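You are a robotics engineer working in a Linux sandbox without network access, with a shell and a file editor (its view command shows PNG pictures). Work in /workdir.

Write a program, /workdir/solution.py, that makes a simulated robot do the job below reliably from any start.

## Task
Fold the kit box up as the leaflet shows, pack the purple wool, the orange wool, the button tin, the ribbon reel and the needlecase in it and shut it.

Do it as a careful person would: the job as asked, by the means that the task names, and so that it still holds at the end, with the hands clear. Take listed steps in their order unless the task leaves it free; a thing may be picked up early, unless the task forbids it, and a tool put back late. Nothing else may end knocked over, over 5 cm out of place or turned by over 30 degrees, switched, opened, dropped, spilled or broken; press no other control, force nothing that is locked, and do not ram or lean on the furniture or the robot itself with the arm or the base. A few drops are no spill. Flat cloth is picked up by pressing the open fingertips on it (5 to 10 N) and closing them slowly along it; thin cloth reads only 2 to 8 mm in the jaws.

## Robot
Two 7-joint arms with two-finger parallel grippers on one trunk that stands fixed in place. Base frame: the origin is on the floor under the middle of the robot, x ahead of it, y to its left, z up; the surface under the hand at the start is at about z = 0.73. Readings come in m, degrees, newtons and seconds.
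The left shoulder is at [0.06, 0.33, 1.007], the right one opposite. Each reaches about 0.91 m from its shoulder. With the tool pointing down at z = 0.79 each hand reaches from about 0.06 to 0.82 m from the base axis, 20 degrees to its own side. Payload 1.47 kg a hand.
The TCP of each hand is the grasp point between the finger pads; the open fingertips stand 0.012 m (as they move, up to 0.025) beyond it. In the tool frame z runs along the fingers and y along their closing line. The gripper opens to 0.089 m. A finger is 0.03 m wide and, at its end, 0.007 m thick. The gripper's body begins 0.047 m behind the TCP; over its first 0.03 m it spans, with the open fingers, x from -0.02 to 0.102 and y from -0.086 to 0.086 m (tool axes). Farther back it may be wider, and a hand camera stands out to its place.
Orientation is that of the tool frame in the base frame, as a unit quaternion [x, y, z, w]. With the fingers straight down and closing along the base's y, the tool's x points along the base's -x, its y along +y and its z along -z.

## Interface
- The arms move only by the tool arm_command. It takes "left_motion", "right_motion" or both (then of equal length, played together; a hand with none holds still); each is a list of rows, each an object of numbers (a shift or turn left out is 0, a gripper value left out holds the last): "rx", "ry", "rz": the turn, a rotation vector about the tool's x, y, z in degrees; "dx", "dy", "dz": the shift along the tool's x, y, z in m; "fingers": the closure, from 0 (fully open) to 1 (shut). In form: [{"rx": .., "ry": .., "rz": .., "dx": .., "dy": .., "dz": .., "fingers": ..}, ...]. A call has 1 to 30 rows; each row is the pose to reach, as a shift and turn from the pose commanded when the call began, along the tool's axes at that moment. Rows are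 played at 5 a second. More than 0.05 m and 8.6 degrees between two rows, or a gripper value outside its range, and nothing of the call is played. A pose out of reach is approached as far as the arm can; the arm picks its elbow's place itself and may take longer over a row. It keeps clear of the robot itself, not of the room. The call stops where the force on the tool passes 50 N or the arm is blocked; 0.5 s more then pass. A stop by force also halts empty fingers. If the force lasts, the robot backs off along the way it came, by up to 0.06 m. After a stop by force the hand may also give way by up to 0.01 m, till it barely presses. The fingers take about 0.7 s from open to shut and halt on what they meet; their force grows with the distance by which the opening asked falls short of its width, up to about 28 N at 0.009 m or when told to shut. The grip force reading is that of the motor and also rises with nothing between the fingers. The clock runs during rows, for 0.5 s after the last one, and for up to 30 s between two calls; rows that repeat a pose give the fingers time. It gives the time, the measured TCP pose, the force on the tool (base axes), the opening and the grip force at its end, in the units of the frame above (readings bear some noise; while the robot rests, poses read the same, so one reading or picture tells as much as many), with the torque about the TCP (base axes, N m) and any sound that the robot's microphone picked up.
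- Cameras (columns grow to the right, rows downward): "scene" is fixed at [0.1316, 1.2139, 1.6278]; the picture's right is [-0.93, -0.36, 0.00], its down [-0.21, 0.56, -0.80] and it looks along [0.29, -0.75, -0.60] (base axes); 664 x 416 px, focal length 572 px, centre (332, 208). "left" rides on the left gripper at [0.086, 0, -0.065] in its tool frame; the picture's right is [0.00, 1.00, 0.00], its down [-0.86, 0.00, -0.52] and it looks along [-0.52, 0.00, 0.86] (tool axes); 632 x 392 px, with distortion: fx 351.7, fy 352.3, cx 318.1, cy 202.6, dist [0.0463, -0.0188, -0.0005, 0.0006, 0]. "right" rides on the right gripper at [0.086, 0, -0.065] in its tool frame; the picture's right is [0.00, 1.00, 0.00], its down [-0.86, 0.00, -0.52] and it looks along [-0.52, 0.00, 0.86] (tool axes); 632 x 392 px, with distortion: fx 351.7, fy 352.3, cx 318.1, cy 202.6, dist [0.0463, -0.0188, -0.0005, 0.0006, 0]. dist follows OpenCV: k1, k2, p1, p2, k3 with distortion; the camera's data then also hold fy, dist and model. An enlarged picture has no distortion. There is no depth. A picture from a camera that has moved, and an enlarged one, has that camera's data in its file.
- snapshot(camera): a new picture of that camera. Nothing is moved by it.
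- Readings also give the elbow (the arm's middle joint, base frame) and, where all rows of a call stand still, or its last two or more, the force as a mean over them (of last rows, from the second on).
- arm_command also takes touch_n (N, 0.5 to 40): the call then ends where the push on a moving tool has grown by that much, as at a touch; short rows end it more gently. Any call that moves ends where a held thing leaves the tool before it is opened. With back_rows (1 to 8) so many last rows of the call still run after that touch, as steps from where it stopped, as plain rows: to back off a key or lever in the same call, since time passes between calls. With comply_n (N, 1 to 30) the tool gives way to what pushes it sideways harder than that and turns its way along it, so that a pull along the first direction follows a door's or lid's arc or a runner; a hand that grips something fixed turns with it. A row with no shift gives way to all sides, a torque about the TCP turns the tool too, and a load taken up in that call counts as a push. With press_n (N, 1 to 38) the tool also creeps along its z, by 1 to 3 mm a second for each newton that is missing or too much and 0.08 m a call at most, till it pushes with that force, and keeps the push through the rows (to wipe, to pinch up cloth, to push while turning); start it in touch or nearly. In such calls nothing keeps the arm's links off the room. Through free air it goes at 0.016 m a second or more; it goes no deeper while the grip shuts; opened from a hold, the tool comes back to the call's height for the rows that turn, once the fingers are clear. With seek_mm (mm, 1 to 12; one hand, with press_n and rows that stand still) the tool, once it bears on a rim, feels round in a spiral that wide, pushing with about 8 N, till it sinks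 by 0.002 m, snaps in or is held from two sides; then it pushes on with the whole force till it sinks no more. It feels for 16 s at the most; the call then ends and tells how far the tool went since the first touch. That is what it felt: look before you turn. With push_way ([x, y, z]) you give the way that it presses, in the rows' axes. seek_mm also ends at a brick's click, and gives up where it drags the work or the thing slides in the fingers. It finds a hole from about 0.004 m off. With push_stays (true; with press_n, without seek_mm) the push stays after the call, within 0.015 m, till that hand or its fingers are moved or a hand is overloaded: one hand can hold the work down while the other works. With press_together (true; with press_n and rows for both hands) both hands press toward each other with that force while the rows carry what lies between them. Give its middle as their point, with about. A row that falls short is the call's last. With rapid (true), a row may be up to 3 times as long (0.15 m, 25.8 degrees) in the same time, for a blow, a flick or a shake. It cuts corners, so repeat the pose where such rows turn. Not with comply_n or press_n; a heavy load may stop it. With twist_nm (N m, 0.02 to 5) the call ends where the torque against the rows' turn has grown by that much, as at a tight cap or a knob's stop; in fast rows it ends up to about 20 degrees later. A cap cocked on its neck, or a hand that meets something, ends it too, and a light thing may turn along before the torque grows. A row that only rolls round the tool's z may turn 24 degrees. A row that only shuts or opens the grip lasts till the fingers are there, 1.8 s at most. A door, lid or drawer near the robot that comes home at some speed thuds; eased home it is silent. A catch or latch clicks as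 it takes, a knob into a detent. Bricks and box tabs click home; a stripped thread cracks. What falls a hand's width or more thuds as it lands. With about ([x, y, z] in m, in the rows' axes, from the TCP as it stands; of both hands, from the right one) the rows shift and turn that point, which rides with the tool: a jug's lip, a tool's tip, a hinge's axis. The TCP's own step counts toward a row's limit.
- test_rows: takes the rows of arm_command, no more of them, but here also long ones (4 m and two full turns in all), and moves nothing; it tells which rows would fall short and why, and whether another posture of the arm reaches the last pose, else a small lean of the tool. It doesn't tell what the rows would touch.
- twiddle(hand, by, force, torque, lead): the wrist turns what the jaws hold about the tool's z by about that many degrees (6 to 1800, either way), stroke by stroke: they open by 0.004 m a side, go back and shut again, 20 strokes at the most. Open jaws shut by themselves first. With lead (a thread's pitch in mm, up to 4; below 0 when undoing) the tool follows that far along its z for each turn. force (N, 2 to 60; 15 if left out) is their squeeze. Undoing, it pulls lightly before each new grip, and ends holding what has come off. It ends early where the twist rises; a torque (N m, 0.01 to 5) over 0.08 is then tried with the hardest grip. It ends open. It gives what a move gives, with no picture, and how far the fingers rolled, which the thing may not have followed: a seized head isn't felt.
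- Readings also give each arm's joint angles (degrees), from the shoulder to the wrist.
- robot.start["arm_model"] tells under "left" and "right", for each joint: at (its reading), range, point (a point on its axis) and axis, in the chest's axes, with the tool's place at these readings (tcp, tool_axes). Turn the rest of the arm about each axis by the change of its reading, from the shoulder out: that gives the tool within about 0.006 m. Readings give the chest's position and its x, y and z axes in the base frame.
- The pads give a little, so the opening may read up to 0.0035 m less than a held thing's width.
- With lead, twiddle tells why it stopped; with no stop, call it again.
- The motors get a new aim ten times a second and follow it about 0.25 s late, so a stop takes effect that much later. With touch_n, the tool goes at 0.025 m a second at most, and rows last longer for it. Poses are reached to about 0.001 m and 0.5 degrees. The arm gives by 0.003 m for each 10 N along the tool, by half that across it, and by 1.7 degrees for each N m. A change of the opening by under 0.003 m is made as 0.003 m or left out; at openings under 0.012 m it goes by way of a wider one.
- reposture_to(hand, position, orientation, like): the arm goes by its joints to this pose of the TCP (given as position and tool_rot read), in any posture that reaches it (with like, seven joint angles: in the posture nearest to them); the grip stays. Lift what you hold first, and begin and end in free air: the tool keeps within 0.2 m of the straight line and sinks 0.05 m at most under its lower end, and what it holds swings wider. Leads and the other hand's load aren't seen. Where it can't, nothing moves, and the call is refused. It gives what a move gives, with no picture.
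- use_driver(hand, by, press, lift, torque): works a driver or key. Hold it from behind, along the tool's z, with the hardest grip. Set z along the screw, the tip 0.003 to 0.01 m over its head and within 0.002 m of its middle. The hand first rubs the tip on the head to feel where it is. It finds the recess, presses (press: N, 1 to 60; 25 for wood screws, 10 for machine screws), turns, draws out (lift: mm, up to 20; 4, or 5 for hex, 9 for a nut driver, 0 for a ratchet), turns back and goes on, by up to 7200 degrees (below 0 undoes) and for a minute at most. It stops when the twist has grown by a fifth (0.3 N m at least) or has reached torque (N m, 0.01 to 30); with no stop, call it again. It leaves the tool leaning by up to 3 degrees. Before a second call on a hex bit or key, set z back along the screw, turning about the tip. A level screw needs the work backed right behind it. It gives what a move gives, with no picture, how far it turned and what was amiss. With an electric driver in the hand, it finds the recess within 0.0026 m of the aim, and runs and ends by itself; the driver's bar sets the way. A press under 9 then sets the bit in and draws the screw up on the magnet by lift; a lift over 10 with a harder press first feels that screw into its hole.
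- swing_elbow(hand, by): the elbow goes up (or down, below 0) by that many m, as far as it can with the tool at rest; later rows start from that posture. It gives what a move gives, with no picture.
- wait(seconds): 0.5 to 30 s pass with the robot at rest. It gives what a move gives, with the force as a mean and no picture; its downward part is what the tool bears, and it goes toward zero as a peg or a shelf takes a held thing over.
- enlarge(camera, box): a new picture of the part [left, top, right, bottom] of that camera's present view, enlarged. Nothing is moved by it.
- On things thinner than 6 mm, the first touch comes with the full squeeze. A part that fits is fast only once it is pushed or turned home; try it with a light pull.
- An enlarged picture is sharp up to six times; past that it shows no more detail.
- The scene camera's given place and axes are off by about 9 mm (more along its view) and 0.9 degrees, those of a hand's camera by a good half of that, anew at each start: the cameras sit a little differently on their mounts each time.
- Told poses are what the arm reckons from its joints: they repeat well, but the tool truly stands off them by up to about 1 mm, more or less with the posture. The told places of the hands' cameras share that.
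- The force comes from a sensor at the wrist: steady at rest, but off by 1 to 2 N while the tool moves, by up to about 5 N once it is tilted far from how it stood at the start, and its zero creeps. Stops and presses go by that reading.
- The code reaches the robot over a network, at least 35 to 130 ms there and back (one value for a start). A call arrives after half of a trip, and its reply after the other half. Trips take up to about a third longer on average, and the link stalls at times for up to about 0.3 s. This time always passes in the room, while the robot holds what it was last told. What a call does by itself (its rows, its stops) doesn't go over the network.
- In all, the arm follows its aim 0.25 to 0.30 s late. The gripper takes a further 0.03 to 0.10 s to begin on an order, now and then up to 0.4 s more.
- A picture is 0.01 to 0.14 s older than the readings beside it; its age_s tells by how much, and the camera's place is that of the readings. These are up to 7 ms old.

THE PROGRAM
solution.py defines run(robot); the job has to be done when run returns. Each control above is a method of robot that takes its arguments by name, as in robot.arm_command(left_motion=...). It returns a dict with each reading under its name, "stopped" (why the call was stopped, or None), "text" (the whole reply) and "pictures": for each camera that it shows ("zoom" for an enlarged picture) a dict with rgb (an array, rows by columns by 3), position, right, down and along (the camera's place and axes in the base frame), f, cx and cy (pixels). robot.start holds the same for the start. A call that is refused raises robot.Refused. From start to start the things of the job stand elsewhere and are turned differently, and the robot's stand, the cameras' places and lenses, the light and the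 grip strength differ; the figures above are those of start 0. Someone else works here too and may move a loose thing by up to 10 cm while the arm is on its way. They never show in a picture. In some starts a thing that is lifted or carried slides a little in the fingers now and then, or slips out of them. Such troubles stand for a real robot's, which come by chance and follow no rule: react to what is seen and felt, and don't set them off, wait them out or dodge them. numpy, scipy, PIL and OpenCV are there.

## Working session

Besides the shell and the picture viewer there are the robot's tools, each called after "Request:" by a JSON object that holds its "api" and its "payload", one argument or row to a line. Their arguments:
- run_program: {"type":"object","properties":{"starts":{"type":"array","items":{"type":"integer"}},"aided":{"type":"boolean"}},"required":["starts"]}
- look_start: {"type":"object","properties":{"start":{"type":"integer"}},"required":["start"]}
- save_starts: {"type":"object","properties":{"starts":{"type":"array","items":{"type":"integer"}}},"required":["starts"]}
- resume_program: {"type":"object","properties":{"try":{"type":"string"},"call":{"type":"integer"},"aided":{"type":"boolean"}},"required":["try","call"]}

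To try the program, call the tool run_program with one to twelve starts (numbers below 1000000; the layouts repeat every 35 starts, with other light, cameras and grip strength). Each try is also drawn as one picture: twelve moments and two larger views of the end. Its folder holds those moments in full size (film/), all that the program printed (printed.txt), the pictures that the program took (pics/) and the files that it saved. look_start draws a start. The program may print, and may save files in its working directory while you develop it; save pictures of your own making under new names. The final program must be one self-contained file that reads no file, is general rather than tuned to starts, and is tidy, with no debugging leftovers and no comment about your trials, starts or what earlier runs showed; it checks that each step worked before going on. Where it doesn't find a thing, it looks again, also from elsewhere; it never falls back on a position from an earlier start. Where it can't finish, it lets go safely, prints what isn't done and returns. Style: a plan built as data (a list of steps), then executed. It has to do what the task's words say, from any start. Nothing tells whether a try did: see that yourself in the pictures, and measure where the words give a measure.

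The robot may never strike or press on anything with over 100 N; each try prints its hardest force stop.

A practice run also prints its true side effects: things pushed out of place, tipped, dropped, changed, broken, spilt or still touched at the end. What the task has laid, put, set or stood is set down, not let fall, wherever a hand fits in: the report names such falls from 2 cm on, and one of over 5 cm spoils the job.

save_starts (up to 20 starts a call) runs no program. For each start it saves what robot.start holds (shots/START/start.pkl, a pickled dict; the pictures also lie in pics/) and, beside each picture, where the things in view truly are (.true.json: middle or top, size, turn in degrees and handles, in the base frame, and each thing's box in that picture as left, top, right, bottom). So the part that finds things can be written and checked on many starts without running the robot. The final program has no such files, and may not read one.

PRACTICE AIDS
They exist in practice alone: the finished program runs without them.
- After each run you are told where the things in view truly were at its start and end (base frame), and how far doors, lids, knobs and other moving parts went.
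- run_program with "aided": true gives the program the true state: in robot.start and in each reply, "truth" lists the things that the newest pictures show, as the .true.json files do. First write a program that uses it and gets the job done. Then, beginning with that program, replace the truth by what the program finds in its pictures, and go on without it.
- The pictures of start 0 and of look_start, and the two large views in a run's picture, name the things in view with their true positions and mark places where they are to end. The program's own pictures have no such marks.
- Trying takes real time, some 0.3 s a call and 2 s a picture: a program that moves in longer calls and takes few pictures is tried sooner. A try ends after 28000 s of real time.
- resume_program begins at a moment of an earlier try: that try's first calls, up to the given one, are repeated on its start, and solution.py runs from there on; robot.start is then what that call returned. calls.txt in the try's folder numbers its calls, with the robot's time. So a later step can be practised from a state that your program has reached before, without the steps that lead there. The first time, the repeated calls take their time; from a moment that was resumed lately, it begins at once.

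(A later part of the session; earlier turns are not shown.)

```bash
cd /workdir && cat src/4_job*
```

```text
# ---------------------------------------------------------------- keeping track

WORK = Frame(480, 168, -4)
PARKED = {'left': pose(ROOM, (380, 420, 260), tool(0), WIDEST), 'right': pose(ROOM, (420, -200, 260), tool(0), WIDEST)}

# The hand that steadies the box: where it presses and how hard (None: it grips), and how the other one looks on.
Hold = namedtuple('Hold', 'hand spot rot force watch')
BASE_BY_RIGHT = Hold('right', (0, -50), tool(-90, 0, -25), 35, ((0, 30), 90))
BASE_BY_LEFT = Hold('left', (0, 50), tool(90, 0, 25), 30, ((0, -50), -90))
FRONT_WALL = Hold('right', (0, -73), tool(0), None, ((0, 90), 90))
LID = Hold('right', (0, 160), tool(-90, 0, -30), 35, ((0, 200), 90))
TRAY = Hold('right', (-35, -15), tool(-90, 0, -30), 25, ((0, 110), 90))
FROM_THE_FRONT = ((0, 10), -90)


class Job:
    """The arms, and what is known of the box and the things."""

    def __init__(self, robot):
        self.arms, self.box, self.hold, self.carried = Arms(robot), None, None, None
        self.folds, self.things = {}, {}


def other(hand):
    return 'left' if hand == 'right' else 'right'


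def free_hand(job):
    """The hand that can look at the box, with the spot to look at and its camera's bearing."""
    return (other(job.hold.hand), *job.hold.watch) if job.hold else ('right', *FROM_THE_FRONT)


def clearance(job):
    """A height at which a hand passes over the box."""
    return 130 if job.folds.get('back', 0) < 10 else 230


def recognise(job, shot):
    """Takes the box's place from a picture, seeking it also round about.  Gives whether it was seen."""
    guesses = (job.box, search(shot, job.box, job.folds, 140, range(-45, 46, 3)))
    box, folds, agreeing, visible = max((fit([shot], guess, job.folds, dict.fromkeys(job.folds, 4.0))
                                         for guess in guesses), key=lambda result: result[2])
    if agreeing < max(250, 0.3 * visible):
        return False
    job.box, job.folds = box, folds
    return True


def look_at_box(job):
    """Measures the box's place, from one side after another till a picture agrees.  Gives that picture."""
    hand, spot, camera = free_hand(job)
    for swing, distance in ((0, 330), (-50 if camera > 0 else 50, 380), (0, 450)):
        job.arms.travel(hand, view(job.box, spot, tool(camera + swing), distance), clearance(job))
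        shot = job.arms.look(hand)
        if recognise(job, shot):
            return shot
    raise Trouble('the box is not to be seen')


def require(job, crease, least):
    """Checks in a new picture that a crease has stayed bent by at least that angle."""
    shot = look_at_box(job)
    angle = likeliest_fold(shot, job.box, job.folds, crease)
    if angle < least:
        job.folds[crease] = angle
        raise Trouble(f'the crease stands at only {angle:.0f} degrees')


def pin(job, hand, contact, force):
    """Sets the shut fingertips down on the box and leaves them pressing."""
    job.arms.travel(hand, raised(contact, 7))
    job.arms.go(hand, contact, step=2)
    job.arms.press(hand, DOWN, force, 9, push_stays=True, comply_n=1)
    job.arms.sync(hand)
    if job.arms.force(hand)[2] < force / 2:
        raise Trouble('the box is not held down')


def unpin(job, hand):
    job.arms.sync(hand)
    job.arms.press(hand, DOWN, 1, 6, comply_n=1)
    job.arms.sync(hand)


def take_hold(job, hold):
    """Steadies the box in the given way, or leaves it free."""
    arms = job.arms
    if job.hold is hold:
        return
    if job.hold:
        hand, force, job.hold = job.hold.hand, job.hold.force, None
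        if force:
            unpin(job, hand)
        else:
            arms.fingers(hand, 30)
        arms.rise(hand, 130)
    if hold:
        spot, camera = hold.watch
        arms.travel(other(hold.hand), view(job.box, spot, tool(camera), 330), clearance(job))
        if hold.force:
            pin(job, hold.hand, pose(job.box, (*hold.spot, CARD), hold.rot, 0, DOWN, (15, 6)), hold.force)
        else:
            arms.travel(hold.hand, pose(job.box, (*hold.spot, 22), hold.rot, 30))
            arms.go(hold.hand, pose(job.box, (*hold.spot, 22), hold.rot), dwell=2)
        job.hold, expected = hold, job.box
        if not hold.force and not 7 < arms.opening(hold.hand) < 13:
            raise Trouble('the front wall is not in the grip')
        look_at_box(job)
        if not job.box.near(expected, 15, 6):
            raise Trouble('the box has moved')


# ---------------------------------------------------------------- the things

TABLE_VIEWS = [view(ROOM, spot, reaching(camera, 25), distance) for spot, camera, distance in (
    ((630, -80), 80, 500), ((560, -120), 0, 520), ((520, 120), 45, 480), ((400, -100), 45, 480))]
SLOTS = {'purple wool': (-46, -26), 'orange wool': (9, -26), 'button tin': (21, 38), 'ribbon reel': (-42, 37),
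         'needlecase': (56, -18.5)}
Grasp = namedtuple('Grasp', 'camera lean width')


def survey(job, names):
    """Finds the named things, from one view after another.  Gives the pictures."""
    shots, missing = [], set(names)
    for target in TABLE_VIEWS:
        job.arms.travel('right', target, clearance(job))
        shots.append(job.arms.look('right'))
        for name in list(missing):
            place = find_thing(shots[-1], name, (620, -30), 400)
            if place:
                job.things[name] = place
                missing.remove(name)
        if not missing:
            return shots
    raise Trouble(f'not found: {", ".join(missing)}')


def grip_pose(place, grasp):
    """The fingers round a thing, their lowest corner just over the table.  The grasp goes by the thing's heading."""
    beyond = 0.22 * grasp.lean
    return pose(place, (beyond * cos(grasp.camera), beyond * sin(grasp.camera), 4 + 15 * sin(grasp.lean)),
                reaching(grasp.camera, grasp.lean), grasp.width)


def crowded(job, name, grasp):
    """Whether an open finger would come down on another thing or on the box."""
    spread = min(grasp.width + 28, WIDEST) / 2 + 5
    fingers = job.things[name].out(spin(grasp.camera).apply(
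        [(x, y, 0) for x in (-15, 0, 15) for y in (-spread, spread)]))
    neighbours = np.vstack([footprint(each, place) for each, place in job.things.items() if each != name])
    u, v, _ = job.box.into(fingers).T
    return np.linalg.norm(fingers[:, None] - neighbours, axis=2).min() < 9 or ((abs(u) < 110) & (abs(v) < 90)).any()


def choose_grasp(job, name):
    """The plainest grasp that is in reach and has room: upright and across the thing, if that can be."""
    place, (length, width) = job.things[name], THINGS[name][:2]
    outward = bearing(place.origin - SHOULDER['right']) - place.yaw
    if length == width:
        ways = [(abs(askew) / 10, outward + askew, width) for askew in range(-75, 91, 15)]
    else:
        ways = [(abs(askew), askew, width) for askew in range(-30, 31, 10)] + [(length - 25, 90, length)]
    options = []
    for cost, camera, span in ways:
        for lean in (0, 15, 25, 35, 45, 55):
            usual = outward if lean else -10 - place.yaw
            grasp = Grasp(usual + wrap(camera - usual, 180), lean, span)
            strain = max(0.0, stretch('right', raised(grip_pose(place, grasp), 30)) - EASY_STRETCH + 8)
            options.append((cost + lean + 8 * strain + 100 * crowded(job, name, grasp), grasp))
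    return min(options)[1]


def approach(job, name):
    """Brings the right hand close before a thing, measures where it lies now and gives the grasp for it."""
    for _ in range(4):
        before, grasp = job.things[name], choose_grasp(job, name)
        target = grip_pose(before, grasp)
        job.arms.travel('right', Pose(target.position - target.rot.apply(UP * 110), target.rot, WIDEST), 100)
        place = find_thing(job.arms.look('right'), name, before.origin, 150)
        if not place:
            survey(job, [name])
            continue
        job.things[name] = Frame(*place.origin[:2], before.yaw + wrap(place.yaw - before.yaw, 180))
        if job.things[name].near(before, 25, 15):
            return grasp
    raise Trouble(f'the {name} is not to be seen')


def check_grip(job):
    name, grasp = job.carried
    if not grasp.width - 6 < job.arms.opening('right') < grasp.width + 9:
        raise Trouble(f'the {name} is not in the grip')


def pick_up(job, name, grasp):
    arms, opened = job.arms, grip_pose(job.things[name], grasp)._replace(opening=min(grasp.width + 28, WIDEST))
    arms.go('right', raised(opened, 55), step=45)
    if arms.go('right', opened, step=5, touch=4):
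        raise Trouble(f'the fingers met something beside the {name}')
    arms.fingers('right', grasp.width - 10)
    job.carried = name, grasp
    check_grip(job)
    carry(job, raised(opened, 6), raised(opened, 26), step=10)


def carry(job, *route, step=25):
    job.arms.go('right', *(target._replace(opening=job.arms.aim['right'].opening) for target in route), step=step)
    check_grip(job)


def set_down(job, target, spread):
    """Lowers the held thing till it bears, and lets go."""
    arms = job.arms
    touched = arms.go('right', raised(target, -6)._replace(opening=arms.aim['right'].opening), step=4, touch=3)
    if not touched or arms.aim['right'].position[2] > target.position[2] + 22:
        raise Trouble(f'the {job.carried[0]} found no rest')
    arms.fingers('right', min(arms.opening('right') + spread, WIDEST))
    job.carried = None
    arms.rise('right', 130)


def put_back(job):
    """Returns a thing that is still in the fingers to where it was taken from."""
    arms, (name, grasp) = job.arms, job.carried
    target = grip_pose(job.things[name], grasp)._replace(opening=arms.aim['right'].opening)
    arms.sync('right')
    if arms.opening('right') > target.opening + 3:
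        if np.linalg.norm((arms.aim['right'].position - target.position)[:2]) > 5:
            arms.travel('right', raised(target, 26), 90)
        set_down(job, target, 20)


def in_the_way(job, points, margin=0):
    """For each point, whether a thing that lay there would be met by the box or by the hands at work on it."""
    def within(frame, half, front):
        u, v, _ = frame.into(points).T
        return (np.abs(u) < half + margin) & (front - margin < v) & (v < 360 + margin)

    if job.folds:
        zones = [(job.box, 180, -170)]
    else:
        zones = [(WORK, 235, -170), (WORK, 150, -250)]
        zones += [(frame, *zone) for frame in slide(job.box, WORK) for zone in ((195, -190), (150, -230))]
    return np.any([within(*zone) for zone in zones], 0)


def put_aside(job, name, shots):
    """Moves a thing to the nearest spot that the pictures show bare and that is out of the way and in easy reach."""
    grasp = approach(job, name)
    place, spots = job.things[name], grid((480, -120), 240, 10, 0).reshape(-1, 3)
    distance = np.linalg.norm((spots - SHOULDER['right'])[:, :2], axis=1)
    free = np.any([bare_table(shot, spots, 42) for shot in shots], 0) & ~in_the_way(job, spots, 10)
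    free &= (300 + 4 * grasp.lean < distance) & (distance < 680)
    for neighbour in set(job.things) - {name}:
        free &= np.linalg.norm(spots - job.things[neighbour].origin, axis=1) > 85
    if not free.any():
        raise Trouble(f'there is no room to put the {name} aside')
    spot = min(spots[free], key=lambda spot: np.linalg.norm(spot - place.origin))
    swing = bearing(spot - SHOULDER['right']) - bearing(place.origin - SHOULDER['right'])
    goal = Frame(*spot[:2], place.yaw + swing)
    pick_up(job, name, grasp)
    target = grip_pose(goal, grasp)
    carry(job, raised(target, 26))
    set_down(job, target, 20)
    job.things[name] = Frame(*spot[:2], goal.yaw if THINGS[name][0] > THINGS[name][1] else 0)


def make_room(job):
    job.arms.travel('left', PARKED['left'])
    for _ in range(len(THINGS) + 2):
        shots = survey(job, THINGS)
        obstacles = [name for name, place in job.things.items() if in_the_way(job, place.origin[None])[0]]
        if not obstacles:
            return
        put_aside(job, min(obstacles, key=lambda name: job.things[name].origin[1]), shots)
    raise Trouble('things still lie in the way')


def packed(job, name):
    """Whether a thing lies in the box, clear of the strips that the lid's wings and flap will need."""
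    u, v, _ = job.box.into(footprint(name, job.things[name])).T
    return abs(u).max() < 88 and -64 < v.min() and v.max() < 74


def pack(job, name):
    def over_box(spot, height):
        return pose(job.box, (*spot, 4 + height), tool(-90), grasp.width)

    job.arms.travel('left', PARKED['left'], clearance(job))
    look_at_box(job)
    grasp = approach(job, name)
    if packed(job, name):
        return
    if grasp.lean or grasp.width != THINGS[name][1]:
        put_aside(job, name, survey(job, [name]))
        grasp = approach(job, name)
    pick_up(job, name, grasp)
    u, v, _ = job.box.into(job.things[name].origin)
    if v > -135:
        carry(job, raised(job.arms.aim['right'], 40), over_box(np.clip((u, v), -150, 150), 66))
    else:
        carry(job, over_box((SLOTS[name][0], -135), 26), over_box((SLOTS[name][0], -135), 64))
    carry(job, over_box(SLOTS[name], 64))
    set_down(job, over_box(SLOTS[name], CARD), 6)
    place = find_thing(look_at_box(job), name, job.box.origin, 150, CARD)
    job.things[name] = place or Frame(*job.box.out((*SLOTS[name], 0))[:2], job.box.yaw + 90)
    if not packed(job, name):
        raise Trouble(f'the {name} does not lie well in the box')


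# ---------------------------------------------------------------- the flat blank

# Each notch: its tip, and the outward normals of its two edges.
NOTCHES = {'right': ((-93.3, -133.2), ((0, -1), (-1, 0))), 'left': ((99.6, 129.2), ((0, 1), (0.743, -0.669)))}
# Each view: the v of the spot looked at, the camera's bearing and the lean.
FIRST_VIEWS = {'left': ((150, 0, 25), (-20, 0, 25), (64, -90, 15), (64, 90, 0))}
FULL_VIEWS = {'right': ((-50, -94, 0), (-100, 0, 25), (20, 80, 30)),
              'left': ((64, -90, 20), (190, 0, 25), (-60, 0, 25), (30, 86, 0))}


def find_blank(job):
    job.arms.travel('right', PARKED['right'])
    first = job.box.out((0, 64, 0))[:2] if job.box else (540, 240)
    for spot, camera in ((first, 0), ((600, 280), -60), ((450, 150), 0), ((560, 380), 0)):
        job.arms.travel('left', view(ROOM, spot, reaching(camera, 25), 480))
        shot = job.arms.look('left')
        guess = search(shot, Frame(*spot, 0), {}, 240, range(-180, 180, 4))
        box, _, agreeing, _ = fit([shot], guess, {})
        if agreeing > 600:
            job.box = box
            return
    raise Trouble('the flat box is not to be seen')


def slide(start, goal):
    """The places by which the blank slides to the goal, turning about its middle."""
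    middle, turn = vec(0, 64, 0), wrap(goal.yaw - start.yaw)
    shift = goal.out(middle) - start.out(middle)
    for share in np.linspace(0, 1, int(max(np.linalg.norm(shift) / 10, abs(turn) / 3)) + 2):
        yaw = start.yaw + turn * share
        yield Frame(*(start.out(middle) + shift * min(1.0, 1.5 * share) - spin(yaw).apply(middle))[:2], yaw)


def peg(frame, notch, rot, lean, slack):
    """The leaning, shut fingertips on the table in a notch of the blank, that far from both its edges."""
    apex, normals = notch
    along, across = (frame.rot.inv().apply(rot.apply(axis))[:2] for axis in ((1, 0, 0), (0, 1, 0)))
    corners = np.array([along / cos(lean) * run + across * side for side in (-7, 7)
                        for run in (CARD * cos(lean) / sin(lean), -CARD * sin(lean) / cos(lean))])
    point = np.linalg.solve(normals, normals @ apex + slack - (corners @ normals.T).min(0))
    return pose(ROOM, frame.out((*point, 0)) - ROOM.origin, rot, 0, DOWN, (15, 0))


def cage(hand, frames, notch):
    """The poses by which a fingertip enters a notch and goes with it, pressing lightly and leaning as suits the arm."""
    def way(first, last, lean):
        rots = [reaching(camera, lean) for camera in np.linspace(first, last, len(frames))]
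        return [peg(frames[0], notch, rots[0], lean, 8)] + [
            peg(frame, notch, rot, lean, -1.5) for frame, rot in zip(frames, rots)]

    def strain(way):
        stretches = [stretch(hand, target) for target in way]
        return max(0.0, max(stretches) - EASY_STRETCH + 15) + max(0.0, 330 - min(stretches))

    outward = bearing(frames[0].out((*notch[0], 0)) - SHOULDER[hand])
    choices = [(outward, outward, 35), (outward, outward, 48)] if hand == 'right' else [
        (-90, -90, 35), (-60, -75, 35), (-115, -90, 35), (-30, -60, 35), (-140, -90, 35), (0, -45, 35)]
    return min((way(*choice) for choice in choices), key=strain)


def slide_blank(job):
    """Slides the blank to the work place between two fingertips, set into opposite notches of its edge."""
    arms, frames, side, ways = job.arms, list(slide(job.box, WORK)), 1 if wrap(job.box.yaw) > -20 else -1, {}
    for hand, notch in NOTCHES.items():
        way = cage(hand, frames, [np.multiply(part, (side, 1)) for part in notch])
        arms.travel(hand, raised(way[0], 9), 100)
        arms.go(hand, raised(way[0], -6), step=3, touch=2)
        level = min(arms.aim[hand].position[2] - way[0].position[2], 1.0)
        ways[hand] = [raised(target, level - 1.5) for target in way]
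    arms.move(step=8, dwell=1, **ways)
    arms.move(step=20, **{hand: [raised(way[-1], 8), raised(way[-1], 60)] for hand, way in ways.items()})
    job.box = WORK


def square_blank(job):
    for _ in range(4):
        find_blank(job)
        if job.box.near(WORK, 12, 3):
            return
        slide_blank(job)
    raise Trouble('the blank does not lie square')


def calibrate(job, views):
    """Measures the blank from several sides, and with it how the hands' cameras sit on their mounts."""
    shots = []
    for hand in views:
        job.arms.travel(other(hand), PARKED[other(hand)])
        for v, camera, lean in views[hand]:
            job.arms.travel(hand, view(ROOM, job.box.out((0, v, 0))[:2], reaching(camera, lean), 330))
            shots.append(job.arms.look(hand))
    job.box, _, agreeing, visible = fit(shots, job.box, {}, mounts=[job.arms.mounts[hand] for hand in views])
    if agreeing < 0.6 * visible:
        find_blank(job)
        raise Trouble('the pictures of the blank disagree')
```

```bash
cd /workdir && cat src/5_fold*; cat runs/067_start26/log.txt; grep -v ">>" runs/067_start26/detail.txt
```

```text
# ---------------------------------------------------------------- folding

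class Crease:
    """Poses in the plane square to a crease: so far out from it and so far up."""

    def __init__(self, box, name, width, camera, opening):
        self.box, self.width, self.camera, self.opening = box, width, camera, opening
        self.root, self.outward = (vec(*pair, 0) for pair in PANELS[name][1:3])

    def pad(self, out, up, opening=None, lean=0.0, side=1):
        """Puts the pad of the outer finger there, or with side -1 that of the inner one."""
        opening = opening or self.opening
        return pose(self.box, self.root + self.outward * out + UP * up, tool(self.camera, *self.outward[:2] * lean),
                    opening, self.outward * side, (0, opening / 2))

    def behind(self, angle, lean=0.0):
        """The outer pad on the back of the panel as it stands at that angle."""
        out = 0.75 * self.width
        return self.pad(out * cos(angle) + 1.5 * sin(angle), 1.5 + out * sin(angle) - 1.5 * cos(angle), lean=lean)


def lift_edge(job, hand, crease, way):
    """Presses a finger's pad on the edge of a flat panel and lifts it along a way of (out, up, lean)."""
    arms, edge, outward = job.arms, crease.width, crease.box.rot.apply(crease.outward)
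    arms.travel(hand, crease.pad(edge + 7, 7, lean=3))
    through = crease.pad(edge + 7, -5, lean=3)
    if not arms.go(hand, through, step=3, touch=2):
        raise Trouble('the table is not where it should be')
    table = arms.aim[hand].position[2] - through.position[2] - 5
    # The arm gives upward when it pulls toward its shoulder, and downward when it pushes away from it.
    level = table - 2.2 - 0.7 * cos(bearing(outward) - bearing(through.position - SHOULDER[hand]))
    arms.go(hand, *(crease.pad(edge + out, up, lean=3) for out, up in (
        (6, table + 0.3), (-1, table + 0.3), (-1, table + 0.3), (-1.5, level))), step=4)
    arms.press(hand, -outward, 10, 7)
    arms.aim[hand] = crease.pad(edge - 5, level, lean=3)
    arms.go(hand, *(crease.pad(out, level + up, lean=lean) for out, up, lean in way), step=10)


def arc(crease):
    """The way of a stiff panel's edge, with the finger kept pressing on it."""
    return [((crease.width - 5) * cos(angle), (crease.width - 5) * sin(angle), min(3 + angle, 10))
            for angle in (2, 4.5, 8, 12, 16, *range(20, 66, 5))]


def bend_over(job, hand, crease, angle, lean=0.0, force=None):
    """Bends a lifted panel over so far that it springs back to where it belongs."""
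    arms = job.arms
    arms.go(hand, *(crease.behind(a, lean) for a in np.linspace(90, angle, 9)), step=7, dwell=1)
    if force:
        arms.press(hand, crease.box.rot.apply(DOWN - 0.3 * crease.outward), force, 26)
    arms.go(hand, *(crease.behind(a, lean) for a in np.linspace(angle, 80, 6)[1:]),
            crease.pad(20, 45, lean=lean), crease.pad(20, 85, lean=lean), dwell=1)
    arms.sync(hand)


def raise_side(job, side):
    crease = Crease(job.box, ('side', side), 48.5, 90, 80)
    lift_edge(job, 'left', crease, arc(crease))
    bend_over(job, 'left', crease, 160, force=31)
    job.folds.update({('side', side): 90, ('ear', side, 1): -37, ('ear', side, -1): -37})
    require(job, ('side', side), 75)


def turn_ear(job, side, end):
    """Sweeps an ear inward with the shut fingertips, well past square."""
    def tips(*places):
        return [pose(job.box, (side * u, end * (73.3 + beyond), height), tool(0, side * lean, 30 * end), 0,
                     (0, -end, 0), (0, 7)) for u, beyond, lean, height in places]

    arms, hand = job.arms, other(job.hold.hand)
    arms.travel(hand, *tips((165, 26, 8, 14)))
    arms.go(hand, *tips((135, 38, 8, 14), (100, 42, 8, 14), (77, 34, 8, 14)), step=14)
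    arms.go(hand, *tips((58, 15, 2, 14), (53, -3, -3, 14), (53, -28, -8, 14), (62, -37, -8, 14)), step=12, dwell=16)
    arms.go(hand, *tips((50, -25, -8, 14), (50, -3, -3, 14), (50, 22, 0, 14), (50, 22, 0, 85)), step=20)
    job.folds['ear', side, end] = 86
    require(job, ('ear', side, end), 20)


def crease_front(job):
    """Raises the front wall and creases its upper half over the ears."""
    crease = Crease(job.box, 'front', 102, 0, 80)

    def behind(angle, opening=30):
        return crease.pad(2 * cos(angle) - 38 * sin(angle) - 2, 52 + 38 * cos(angle) + 2 * sin(angle), opening, 12)

    lift_edge(job, 'right', crease, [(97, 1.5, 8), (97, 3, 14), (97, 4.5, 21), (96.7, 7, 29), (96.5, 10, 37), (95, 18, 45),
                                     (90, 28, 45), (80, 36, 45), (68, 44, 45), (55, 53, 45), (42, 63, 40), (30, 73, 30)])
    job.arms.go('right', crease.pad(16, 84, 50, 15), behind(0, 35), step=8, dwell=1)
    job.arms.go('right', *map(behind, (15, 30, 45, 60, 75)), dwell=3)
    job.arms.go('right', *map(behind, (60, 45, 30, 15)), crease.pad(20, 92, 30, 12), crease.pad(60, 105, 30, 20), step=12)
    job.folds.update(front=48, top=29, inner=2)
    job.arms.rise('right', 170)
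    require(job, 'front', 30)


def lock_front(job):
    """Rolls the inner wall down with one finger while the other backs the front wall, and clicks its tabs home."""
    arms, crease = job.arms, Crease(job.box, 'front', 102, 0, 50)

    def rolled(angle, lean, opening=None, radius=36):
        out, up = 3 * cos(angle) - radius * sin(angle) - 4, 52 + radius * cos(angle) + 3 * sin(angle)
        return crease.pad(out, up, opening or (1.5 - out) / cos(lean), lean, -1)

    def astride(v, height, opening):
        return pose(job.box, (0, v, height), tool(0), opening)

    arms.travel('right', crease.pad(80, 62, 50, 45, -1), 170)
    arms.go('right', crease.pad(50, 76, 50, 45, -1), crease.pad(20, 86, 50, 45, -1), rolled(20, 45, 50, 38),
            rolled(45, 45, 55, 38), rolled(70, 42, 58, 38), step=12, dwell=1)
    for angle, lean in ((90, 33), (110, 24), (130, 16), (150, 8), (165, 3)):
        arms.go('right', rolled(angle, lean), step=6, turn=4, dwell=1)
    arms.go('right', astride(-64, 20, 30), astride(-63.5, 3, 31), step=4, dwell=2)
    for place in ((-65, 3, 22), (-67, 4, 0), (-70, 7, 0), (-73, 10, 0), (-72.5, 5, 12)):
        arms.go('right', astride(*place), step=3, dwell=3)
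    arms.go('right', astride(-72.5, 12, 30), astride(-73, 65, 30), astride(-73, 62, 0), dwell=2)
    arms.go('right', astride(-73, 56, 0), step=3)
    arms.press('right', DOWN, 22, 12)
    arms.sync('right')
    arms.rise('right', 130)
    job.folds.update({name: 90 for name in ('front', 'top', 'inner', ('side', 1), ('side', -1), ('ear', 1, -1),
                                            ('ear', -1, -1))})
    require(job, 'front', 80)


def fold_wing(job, side):
    crease = Crease(job.box, ('wing', side), 41, 90, 80)
    lift_edge(job, 'left', crease, arc(crease))
    bend_over(job, 'left', crease, 184)
    job.folds['wing', side] = 90
    require(job, ('wing', side), 78)


def fold_flap(job):
    crease = Crease(job.box, 'flap', 40.3, 0, 80)
    lift_edge(job, 'left', crease, arc(crease))
    bend_over(job, 'left', Crease(job.box, 'flap', 40.3, 0, 30), 118, lean=15)
    job.folds['flap'] = 54
    require(job, 'flap', 30)


def raise_back(job):
    """Takes the lid by a wing and stands the back wall up; it springs back half way."""
    def on_wing(angle, opening, back=0):
        rot = tool(-90, 0, 50 - angle)
        point = vec(92, 76.5 + 125 * cos(angle) - 20 * sin(angle), 1.5 + 125 * sin(angle) + 20 * cos(angle))
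        return pose(job.box, point - rot.apply(UP * back), rot, opening)

    arms = job.arms
    arms.travel('left', on_wing(0, 36, 150))
    arms.go('left', on_wing(0, 36))
    arms.go('left', on_wing(0, 0), dwell=1)
    if not 1 < arms.opening('left') < 6:
        raise Trouble('the wing is not in the grip')
    arms.go('left', *(on_wing(angle, 0) for angle in (*range(6, 91, 6), 94)), dwell=14)
    arms.go('left', *(on_wing(angle, 0) for angle in range(86, 49, -6)), dwell=1)
    arms.go('left', on_wing(50, 30), on_wing(50, 30), on_wing(50, 30, 120), dwell=1)
    job.folds['back'] = 39
    require(job, 'back', 22)


def shut(job):
    """The left hand pushes the lid over and holds it while the right one tucks its flap in behind the front wall."""
    arms = job.arms
    look_at_box(job)
    box = job.box

    def behind_lid(back, lid, out, lean, opening=0):
        angle = back + lid
        point = (0, 76.5 + 49.1 * cos(back) + out * cos(angle) + 1.5 * sin(angle),
                 1.5 + 49.1 * sin(back) + out * sin(angle) - 1.5 * cos(angle))
        touching = 7 if angle + lean < 180 else 0 if opening else -7
        return pose(box, point, tool(0, 0, lean), opening, (0, -1, 0), (0, opening / 2 + touching))

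    def astride(ajar, opening=80):
        lean = ajar + np.degrees(np.arcsin((11.7 * cos(ajar) - 2 * sin(ajar)) / opening))
        return pose(box, (0, 78.5, 40.4), tool(0, 0, lean), opening, (0, 1, 0), (0, opening / 2))

    def in_front(v, height, lean):
        return pose(box, (0, v, height), tool(-90, 0, -lean), 0, (0, 1, 0), (15, 7))

    def on_flap(ajar, flap, deeper, lean):
        angle = flap - ajar
        return in_front(76.5 - 143.1 * cos(ajar) - 26 * cos(angle) - 1.5 * sin(angle) + deeper,
                        50.6 + 143.1 * sin(ajar) - 26 * sin(angle) + 1.5 * cos(angle), lean)

    arms.travel('left', pose(box, (0, 320, 70), tool(0, 0, 50)), 230)
    pin(job, 'right', pose(box, (0, -77.5, 52), tool(-90, 0, -20), 0, (0, 1, 0), (9, 0)), 18)
    arms.go('left', pose(box, (0, 300, 45), tool(0, 0, 50)), *(behind_lid(back, 0, 120, 50) for back in range(20, 91, 10)),
            *(behind_lid(90, *at) for at in ((10, 100, 50), (22, 85, 48), (35, 80, 45), (48, 80, 36))), step=20, dwell=1)
    arms.go('left', *(behind_lid(90, *at) for at in ((48, 80, 32, 30), (52, 80, 30, 60), (58, 80, 27, 86))), dwell=1)
    arms.go('left', astride(30, 86), astride(30), step=6, turn=3, dwell=1)
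    unpin(job, 'right')
    arms.go('right', raised(arms.aim['right'], 3), in_front(-112, 62, 20), in_front(-112, 125, 12), on_flap(30, 35, 0, 8))
    arms.move(left=[astride(24)], right=[on_flap(24, 45, 0, 8)], step=6, dwell=1)
    arms.go('right', *(on_flap(24, *at) for at in ((60, 0, 8), (75, 1, 6), (90, 3, 4), (105, 5, 2), (114, 7, 1))),
            step=3, dwell=1)
    arms.move(left=[astride(ajar) for ajar in (20, 16, 12)],
              right=[on_flap(ajar, 90 + ajar, 7, 1) for ajar in (20, 16, 12)], step=2, dwell=1)
    arms.go('right', in_front(-80, 60, 1), in_front(-110, 90, 10), step=8)
    arms.go('left', astride(6), astride(-1), step=4, turn=1.5, dwell=10)
    arms.go('left', astride(4), astride(10, 88), step=4, turn=2, dwell=1)
    arms.rise('left', 130)
    arms.travel('left', PARKED['left'])
    job.folds.update(back=90, lid=90, flap=90)
    require(job, 'lid', 80)


# ---------------------------------------------------------------- the plan

Step = namedtuple('Step', 'what hold action arguments', defaults=[()])
SIDES = (('right', 1), ('left', -1))
PLAN = [
    Step('find the flat box', None, find_blank),
    Step('measure the blank where it lies', None, calibrate, [FIRST_VIEWS]),
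    Step('make room for folding', None, make_room),
    Step('lay the blank square', None, square_blank),
    Step('measure the blank at the work place', None, calibrate, [FULL_VIEWS]),
    *(Step(f'raise the {name} side', BASE_BY_RIGHT, raise_side, [side]) for name, side in SIDES),
    *(Step(f'turn in the {name} front ear', BASE_BY_LEFT, turn_ear, [side, -1]) for name, side in SIDES),
    Step('raise the front wall', BASE_BY_LEFT, crease_front),
    Step('roll the front wall over and lock it', BASE_BY_LEFT, lock_front),
    *(Step(f'turn in the {name} back ear', FRONT_WALL, turn_ear, [side, 1]) for name, side in SIDES),
    *(Step(f'fold the {name} wing', LID, fold_wing, [side]) for name, side in SIDES),
    Step('fold the flap', LID, fold_flap),
    Step('raise the back wall', TRAY, raise_back),
    *(Step(f'pack the {name}', None, pack, [name]) for name in THINGS),
    Step('shut the lid', None, shut),
]
ATTEMPTS = 4


def let_go(job):
    """Sets down what is carried and brings both hands up clear of the box, the steadying one last."""
    arms = job.arms
    if job.carried:
        with suppress(Trouble):
            put_back(job)
        job.carried = None
    for hand in HANDS if job.hold and job.hold.hand == 'right' else HANDS[::-1]:
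        with suppress(Trouble):
            if job.hold and hand == job.hold.hand:
                take_hold(job, None)
            arms.sync(hand)
            arms.fingers(hand, min(max(arms.aim[hand].opening, arms.opening(hand) + 10), WIDEST))
            arms.rise(hand, 200)


def carry_out(job, step):
    for _ in range(ATTEMPTS):
        try:
            take_hold(job, step.hold)
            step.action(job, *step.arguments)
            return True
        except Trouble as trouble:
            print(f'{step.what}: {trouble}')
            let_go(job)
    return False


def run(robot):
    job = Job(robot)
    for number, step in enumerate(PLAN):
        if not carry_out(job, step):
            print('Not done:', '; '.join(step.what for step in PLAN[number:]))
            return
    job.arms.travel('right', PARKED['right'])
    print('The box is folded, packed and shut.')
[277 #151] == raise the front wall (cpu 1)
[303 #164]   box 482 168 -3.5 True err(0.5 1.9 0.5) 1650/1995 err(0.5 1.9 0.5) 1640/1990
[303 #164]   fold front 39.0 true 43.2
[303 #164] == roll the front wall over and lock it (cpu 2)
[347 #189]   box 481 168 -3.5 True err(0.0 1.1 0.5) 885/1225 err(0.0 1.1 0.5) 885/1225
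[347 #189]   fold front 129.0 true 89.4
[347 #189] end e-+=-40 bac=0 s-=90 w-=0 lid=-0 e--=90 e++=-42 fro=89 fla=0 inn=87 top=92 w+=0 s+=90 e+-=90
#152 279.7 swing:512<travel:523 L(-1 0 31) s+=87 s-=87 e++=-42 e-+=-40 e+-=87 e--=86 KIT[480 165 1 y-4 t0] ORA[428 -108 9 y-67 t0] BUT[798 -15 9 y92 t0] RIB[706 -42 8 y151 t0] NEE[801 -105 8 y-151 t0]
#153 281.4 travel:524<lift_edge:958 L(-1 0 30) w80.8
#154 282.9 lift_edge:960<crease_front:1019 L(-1 0 31) w80.8 STOP row 4 (right hand): the force on the tool changed by as much as 
#155 284.4 lift_edge:965<crease_front:1019 L(-1 0 31) R(-1 -4 4) w82.0
#156 286.4 press:496<lift_edge:967 L(-1 0 30) R(-3 -8 5) w83.2
#157 291.4 lift_edge:969<crease_front:1019 L(-1 2 30) R(0 -4 1) w81.6 inn=30 top=39 fro=37
#158 293.0 crease_front:1021 L(-0 2 30) R(-0 -2 -1) w36.0 inn=24 top=31 fro=65 KIT[481 167 1 y-4 t0]
#159 295.1 crease_front:1022 L(-1 2 30) R(1 -0 3) w30.4 inn=33 top=44 fro=88 e+-=89 e--=89
#160 297.9 crease_front:1023 L(-1 2 30) w30.0 inn=15 top=20 fro=43 e--=86 e+-=87
#161 298.9 rise:504<crease_front:1025 L(-1 2 30) w30.0
#162 301.4 swing:512<travel:523 L(0 2 30)
#163 302.6 travel:524<look_at_box:579 L(-0 2 30) w88.8
#164 302.6 look:438<look_at_box:580
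#165 307.5 swing:512<travel:523 L(-1 2 31) R(1 -1 -1)
#166 309.1 travel:524<lock_front:1040 L(-1 2 31) R(0 -1 -1) w50.4
#167 312.5 lock_front:1041 L(-0 1 30) R(-0 -0 2) w58.8 top=40 inn=29 fro=90 e+-=91 e--=91
#168 314.4 lock_front:1044 L(-0 2 30) R(-1 -1 2) w50.0 top=52 inn=32 STOP row 4 (right hand): the held thing left the tool; the commanded 
#169 315.2 lock_front:1044 L(-0 2 30) R(1 -1 3) w50.0 top=55
#170 316.9 lock_front:1044 L(-0 2 30) R(-0 0 2) w45.2 top=71 e+-=93 e--=93 STOP row 4 (right hand): the held thing left the tool; the commanded 
#171 317.7 lock_front:1044 L(-0 2 30) R(1 -1 4) w45.2
#172 319.7 lock_front:1044 L(-0 2 30) R(1 -0 1) w37.6 top=94 inn=28 e+-=90 e--=90 s+=90 s-=90 STOP row 3 (right hand): the held thing left the tool; the commanded 
#173 321.0 lock_front:1044 L(-0 2 30) R(0 -2 3) w37.2
#174 322.2 lock_front:1044 L(0 2 30) R(-3 -7 10) w26.4 top=98 inn=45
#175 323.9 lock_front:1044 L(-0 2 30) R(-3 -4 10) w20.4 inn=58
#176 326.3 lock_front:1045 L(-0 2 30) R(1 -0 3) w31.6 inn=55
#177 327.7 lock_front:1047 L(-0 2 30) R(0 -3 4) w26.4 inn=64 top=96
#178 329.7 lock_front:1047 L(-0 2 30) R(-1 -5 4) w19.2 inn=90 top=78
#179 331.3 lock_front:1047 L(-0 2 30) R(1 -6 0) w9.2 inn=109 top=71
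#180 332.9 lock_front:1047 L(-1 2 31) R(3 0 -5) w9.2
#181 334.5 lock_front:1047 L(-1 2 31) R(1 -2 1) w13.2 inn=102 top=77
#182 336.3 lock_front:1048 L(-1 2 31) w0.0
#183 337.2 lock_front:1049 L(-1 2 31) w0.0
#184 340.2 press:496<lock_front:1050 L(0 2 30) R(-6 -6 19) w0.0 top=92 inn=87 heard: click, click
#185 341.4 rise:504<lock_front:1052 L(-0 2 30) w0.0
#186 342.4 rise:504<travel:520 L(-0 2 30) w0.0
#187 344.5 swing:512<travel:523 L(-0 2 30)
#188 347.1 travel:524<look_at_box:579 L(-0 2 30) w88.8
#189 347.1 look:438<look_at_box:580
```

```bash
cd /workdir && ls pics | head -80; ls runs | head -30; cat dev.py; cat build.py
```

```text
a.png
all0.png
all1.png
all2.png
b.png
leaf.png
m.png
m1.png
rect.png
003_start6
004_start6
005_start8
006_start8
007_start8
008_start8
009_start8
010_start8
011_start8
012_start8
013_start8
014_start8
015_start8
016_start8
017_start8
018_start8
019_start8
020_start8
021_start8
022_start8
023_start8
024_start8
025_start8
026_start8
027_start8
028_start8
029_start8
030_start8
031_start8
032_start8


# ================================================================ development overlay
import builtins, inspect, pickle, base64, traceback, time
_log = open('log.txt', 'w'); _det = open('detail.txt', 'w')
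D = dict(n=0, truth={}, cur={}, old={}, job=None, t=0, states=[], shots=[])
def print(*a):
    builtins.print(f"[{D['t']:.0f} #{D['n']}]", *a, file=_log, flush=True); builtins.print('   >>', *a, file=_det, flush=True)
_NM = {'front wall': 'front', 'wall top': 'top', 'inner wall': 'inner', 'back wall': 'back', 'lid': 'lid', 'lid flap': 'flap'}
for _w, _s in (('left', -1), ('right', 1)):
    _NM.update({_w + ' side': ('side', _s), _w + ' lid wing': ('wing', _s), _w + ' front ear': ('ear', _s, -1), _w + ' back ear': ('ear', _s, 1)})
def _short(k): return k[:3] if isinstance(k, str) else k[0][0] + ''.join('+' if x > 0 else '-' for x in k[1:])
def _tf(name):
    t = D['truth'].get(name)
    return t and Frame(*np.array(t['centre'][:2]) * 1000, t['yaw'])
def _tfolds(src='truth'): return {_NM[n[8:]]: t['now'] for n, t in D[src].items() if n[8:] in _NM}
def _err(F, name='kit box', span=360):
    G = _tf(name)
    return '' if not G or not F else 'err(%.1f %.1f %.1f)' % (*G.into(F.origin)[:2], wrap(F.yaw - G.yaw, span))
def _note(r):
    if r.get('truth') is not None:
        D['cur'] = {t['name']: t for t in r['truth']}; D['truth'].update(D['cur'])
    D['t'] = r.get('time_s', D['t'])
_call = Arms.call
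def _logged(self, control, **kw):
    r = _call(self, control, **kw); D['n'] += 1; _note(r)
    who = [f for f in inspect.stack(0)[1:9] if f.function not in ('play', 'move', 'go', '<dictcomp>', '_logged', 'call', 'carry_out', 'run', '_carry', '_run') and f.filename == __file__ if True]
    B = D['job'].box if D['job'] and D['job'].box else ROOM
    o = f"#{D['n']} {D['t']:.1f} " + '<'.join(f'{f.function}:{f.lineno}' for f in who[:2])
    if control not in ('snapshot', 'enlarge'):
        for h in HANDS:
            f = B.rot.inv().apply(r.get(h + '_mean force', r[h + '_contact_force']))
            if np.linalg.norm(f) > 1.2: o += f" {h[0].upper()}(%.0f %.0f %.0f)" % tuple(f)
            if h + '_motion' in kw: o += f" w{r[h + '_opening'] * 1000:.1f}"
    for k, v in _tfolds('cur').items():
        if abs(v - D['old'].get(k, 0)) > 1.5: o += f' {_short(k)}={v:.0f}'; D['old'][k] = v
    for k in ('kit box', *THINGS):
        t = D['cur'].get(k)
        if t:
            now = np.r_[np.array(t['centre']) * 1000, t['yaw'], t['tilt']]
            if np.abs(now - D['old'].get(k, now + 9)).max() > 1.5:
                D['old'][k] = now; G = _tf('kit box')
                p = G.into(now[:3]) if k != 'kit box' and G and np.linalg.norm(G.origin - now[:3]) < 130 else now[:3] - (0, 0, TABLE)
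                o += f' {k[:3].upper()}[%.0f %.0f %.0f y%.0f t%.0f]' % (*p, *now[3:])
    if r.get('stopped'): o += ' STOP ' + r['stopped'][11:75]
    o += ''.join(' ' + l[:150] for l in r.get('text', '').split('\n') if 'heard' in l or 'out of reach' in l)
    builtins.print(o, file=_det, flush=True)
    if control == 'snapshot' and D['job']:
        j = D['job']; fr = lambda F: F and (*F.origin[:2], F.yaw)
        D['shots'].append(dict(n=D['n'], hand=kw['camera'], who=[f.function for f in who], box=fr(j.box), folds=dict(j.folds), mount=self.mounts[kw['camera']].copy(),
                               truth=dict(D['truth']), cur=list(D['cur']), tfolds=_tfolds(), things={k: fr(v) for k, v in j.things.items()}, step=D.get('step')))
        pickle.dump(D['shots'], open('shots.pkl', 'wb'))
    return r
Arms.call = _logged
_fit = fit
def fit(shots, frame, folds, *a, **k):
    out = _fit(shots, frame, folds, *a, **k)
    D['fits'] = D.get('fits', []) + ['%s %d/%d' % (_err(out[0]), out[2], out[3])]
    if inspect.stack(0)[1].function != '<genexpr>': print('  fit %.0f %.0f %.1f' % (*out[0].origin[:2], out[0].yaw), D['fits'][-1])
    return out
_likeliest = likeliest_fold
def likeliest_fold(shot, frame, folds, name, *a):
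    x = _likeliest(shot, frame, folds, name, *a); t = _tfolds().get(name)
    print('  fold', name, x, 'true', t)
    return t if TRUE_FOLDS and t is not None else x
_find = find_thing
def find_thing(shot, name, middle, half, *a):
    F = _find(shot, name, middle, half, *a)
    if half < 200 or not F: print('  thing', name, F and np.round([*F.origin[:2], F.yaw]), _err(F, name, 180))
    return F
_recognise = recognise
def recognise(job, shot):
    folds = job.folds
    ok = _recognise(job, shot); G = _tf('kit box')
    print('  box %.0f %.0f %.1f' % (*job.box.origin[:2], job.box.yaw), ok, *D['fits'][-2:])
    if TRUE_BOX and G and not (ok and job.box.near(G, 4, 2)):
        print('  ** box replaced by the truth'); job.box = G; job.folds = {**folds, **{k: v for k, v in _tfolds().items() if k in folds}}; return True
    return ok
_HOLDS = [None, BASE_BY_RIGHT, BASE_BY_LEFT, FRONT_WALL, LID, TRAY]
_carry = carry_out
def carry_out(job, step):
    fr = lambda F: F and (*F.origin[:2], F.yaw); D['step'] = step.what
    D['states'].append(dict(what=step.what, n=D['n'], box=fr(job.box), folds=dict(job.folds), things={k: fr(v) for k, v in job.things.items()},
        hold=[i for i, h in enumerate(_HOLDS) if h is job.hold][0], mounts={h: m.copy() for h, m in job.arms.mounts.items()},
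        aim={h: (p.position, p.rot.as_quat(), p.opening) for h, p in job.arms.aim.items()}, truth=dict(D['truth']),
        extra={k: v for k, v in vars(job).items() if k not in ('arms', 'box', 'folds', 'things', 'hold', 'carried') and not isinstance(v, (Frame, Grasp))}))
    pickle.dump(D['states'], open('states.pkl', 'wb'))
    if UNTIL and UNTIL in step.what: raise SystemExit
    print('==', step.what, '(cpu %.0f)' % time.process_time())
    return _carry(job, step)
_Job = Job
def Job(robot):
    job = D['job'] = _Job(robot); _note(robot.start)
    if STATE:
        s = pickle.loads(base64.b64decode(STATE)); D['n'] = s['n']; D['truth'] = {**s['truth'], **D['truth']}
        job.box = s['box'] and Frame(*s['box']); job.folds = s['folds']; job.things = {k: Frame(*v) for k, v in s['things'].items()}; job.hold = _HOLDS[s['hold']]
        vars(job).update(s['extra'])
        for h in HANDS:
            job.arms.mounts[h][:] = s['mounts'][h]; p, q, w = s['aim'][h]; job.arms.aim[h] = Pose(p, Rotation.from_quat(q), w)
        del PLAN[:[x.what for x in PLAN].index(s['what'])]
    return job
_run = run
def run(robot):
    try: _run(robot)
    except SystemExit: pass
    except Exception: print(traceback.format_exc()[-900:])
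    print('end', ' '.join(f'{_short(k)}={v:.0f}' for k, v in _tfolds().items()))
"""build.py final | build.py [truebox] [truefolds] [until=..] [from=RUN:step]"""
import sys,glob,pickle,base64,py_compile
src=''.join(open(f).read() for f in sorted(glob.glob('/workdir/src/[1-9]*.py')))
A=sys.argv[1:]; kv=dict(a.split('=',1) for a in A if '=' in a)
if 'final' not in A:
    state=None
    if 'from' in kv:
        run,what=kv['from'].split(':'); d=glob.glob(f'/workdir/runs/{run}*'); assert len(d)==1,d
        s=[s for s in pickle.load(open(d[0]+'/states.pkl','rb')) if what in s['what']][0]
        state=base64.b64encode(pickle.dumps(s)).decode(); print('resume',d[0].split('/')[-1],'call',s['n'],s['what'])
    src+=open('/workdir/dev.py').read().replace('__file__','_logged.__code__.co_filename')+f"TRUE_BOX={'truebox' in A}; TRUE_FOLDS={'truefolds' in A}; UNTIL={kv.get('until')!r}\nSTATE={state!r}\n"
if 'exp' in kv: src+=open('/workdir/'+kv['exp']).read()
open('/workdir/solution.py','w').write(src); py_compile.compile('/workdir/solution.py',doraise=True)
```

View /workdir/pics/leaf.png

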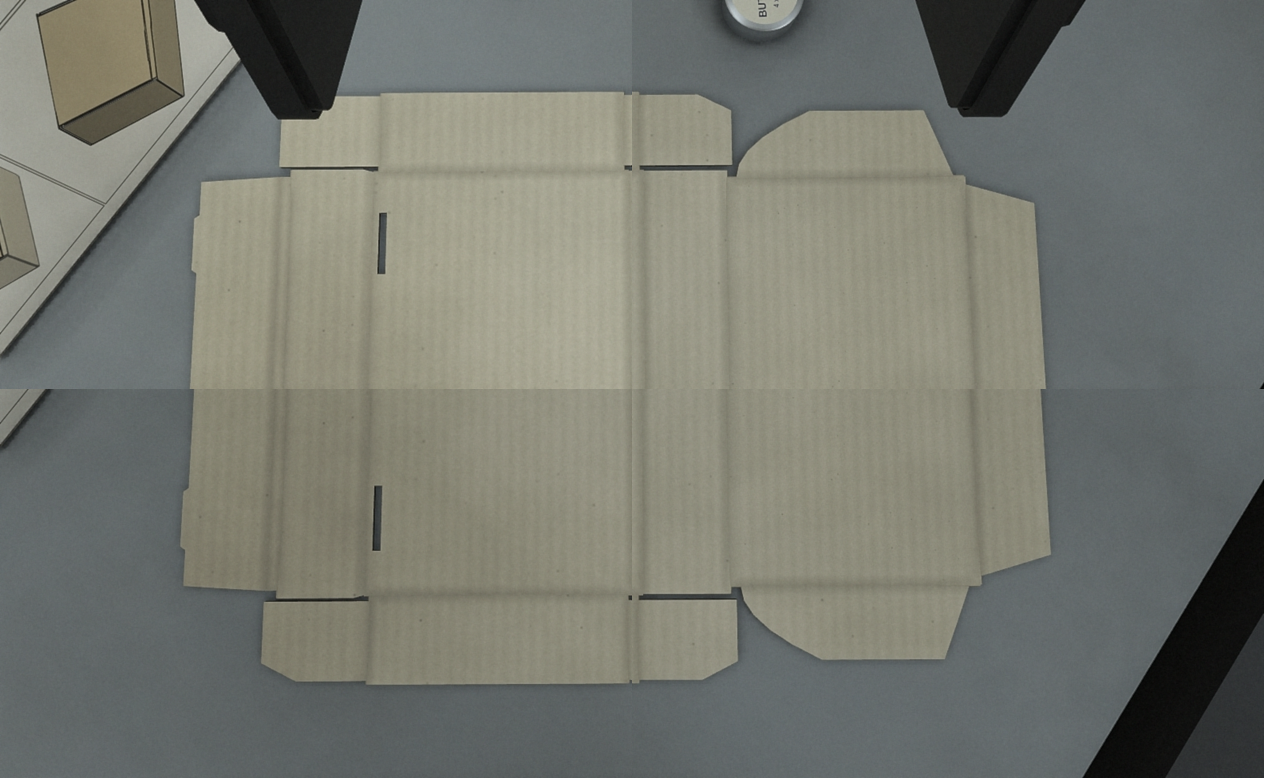

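```bash
cd /workdir && ls runs/003_start6/pics runs/004_start6/pics | head -40; ls runs | tail -20; ls -la pics
```

```text
runs/003_start6/pics:
000_left.json
000_left.png
000_right.json
000_right.png
000_scene.json
000_scene.png
001_zoom.json
001_zoom.png
003_left.json
003_left.png
004_zoom.json
004_zoom.png
005_zoom.json
005_zoom.png
006_zoom.json
006_zoom.png
007_zoom.json
007_zoom.png
008_scene.json
008_scene.png

runs/004_start6/pics:
000_left.json
000_left.png
000_right.json
000_right.png
000_scene.json
000_scene.png
002_left.json
002_left.png
003_zoom.json
003_zoom.png
004_zoom.json
004_zoom.png
005_zoom.json
005_zoom.png
006_zoom.json
006_zoom.png
008_left.json
059_start6
060_start0
060_start30
060_start6
061_start0
062_start6
063_start12
063_start17
063_start23
063_start33
063_start6
063_start8
064_start23
065_start23
066_start14
066_start17
066_start23
066_start26
066_start3
067_start26
total 23240
drwxr-xr-x 2 agent agent    4096 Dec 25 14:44 .
drwxr-xr-x 9 agent agent    4096 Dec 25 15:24 ..
-rw-r--r-- 1 agent agent 2078890 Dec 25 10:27 a.png
-rw-r--r-- 1 agent agent 4777266 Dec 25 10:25 all0.png
-rw-r--r-- 1 agent agent 4970899 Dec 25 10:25 all1.png
-rw-r--r-- 1 agent agent 4158683 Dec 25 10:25 all2.png
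-rw-r--r-- 1 agent agent 2496168 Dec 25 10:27 b.png
-rw-r--r-- 1 agent agent 1130146 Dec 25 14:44 leaf.png
-rw-r--r-- 1 agent agent      86 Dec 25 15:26 m.png
-rw-r--r-- 1 agent agent 2757499 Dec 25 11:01 m1.png
-rw-r--r-- 1 agent agent 1399677 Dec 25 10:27 rect.png
```

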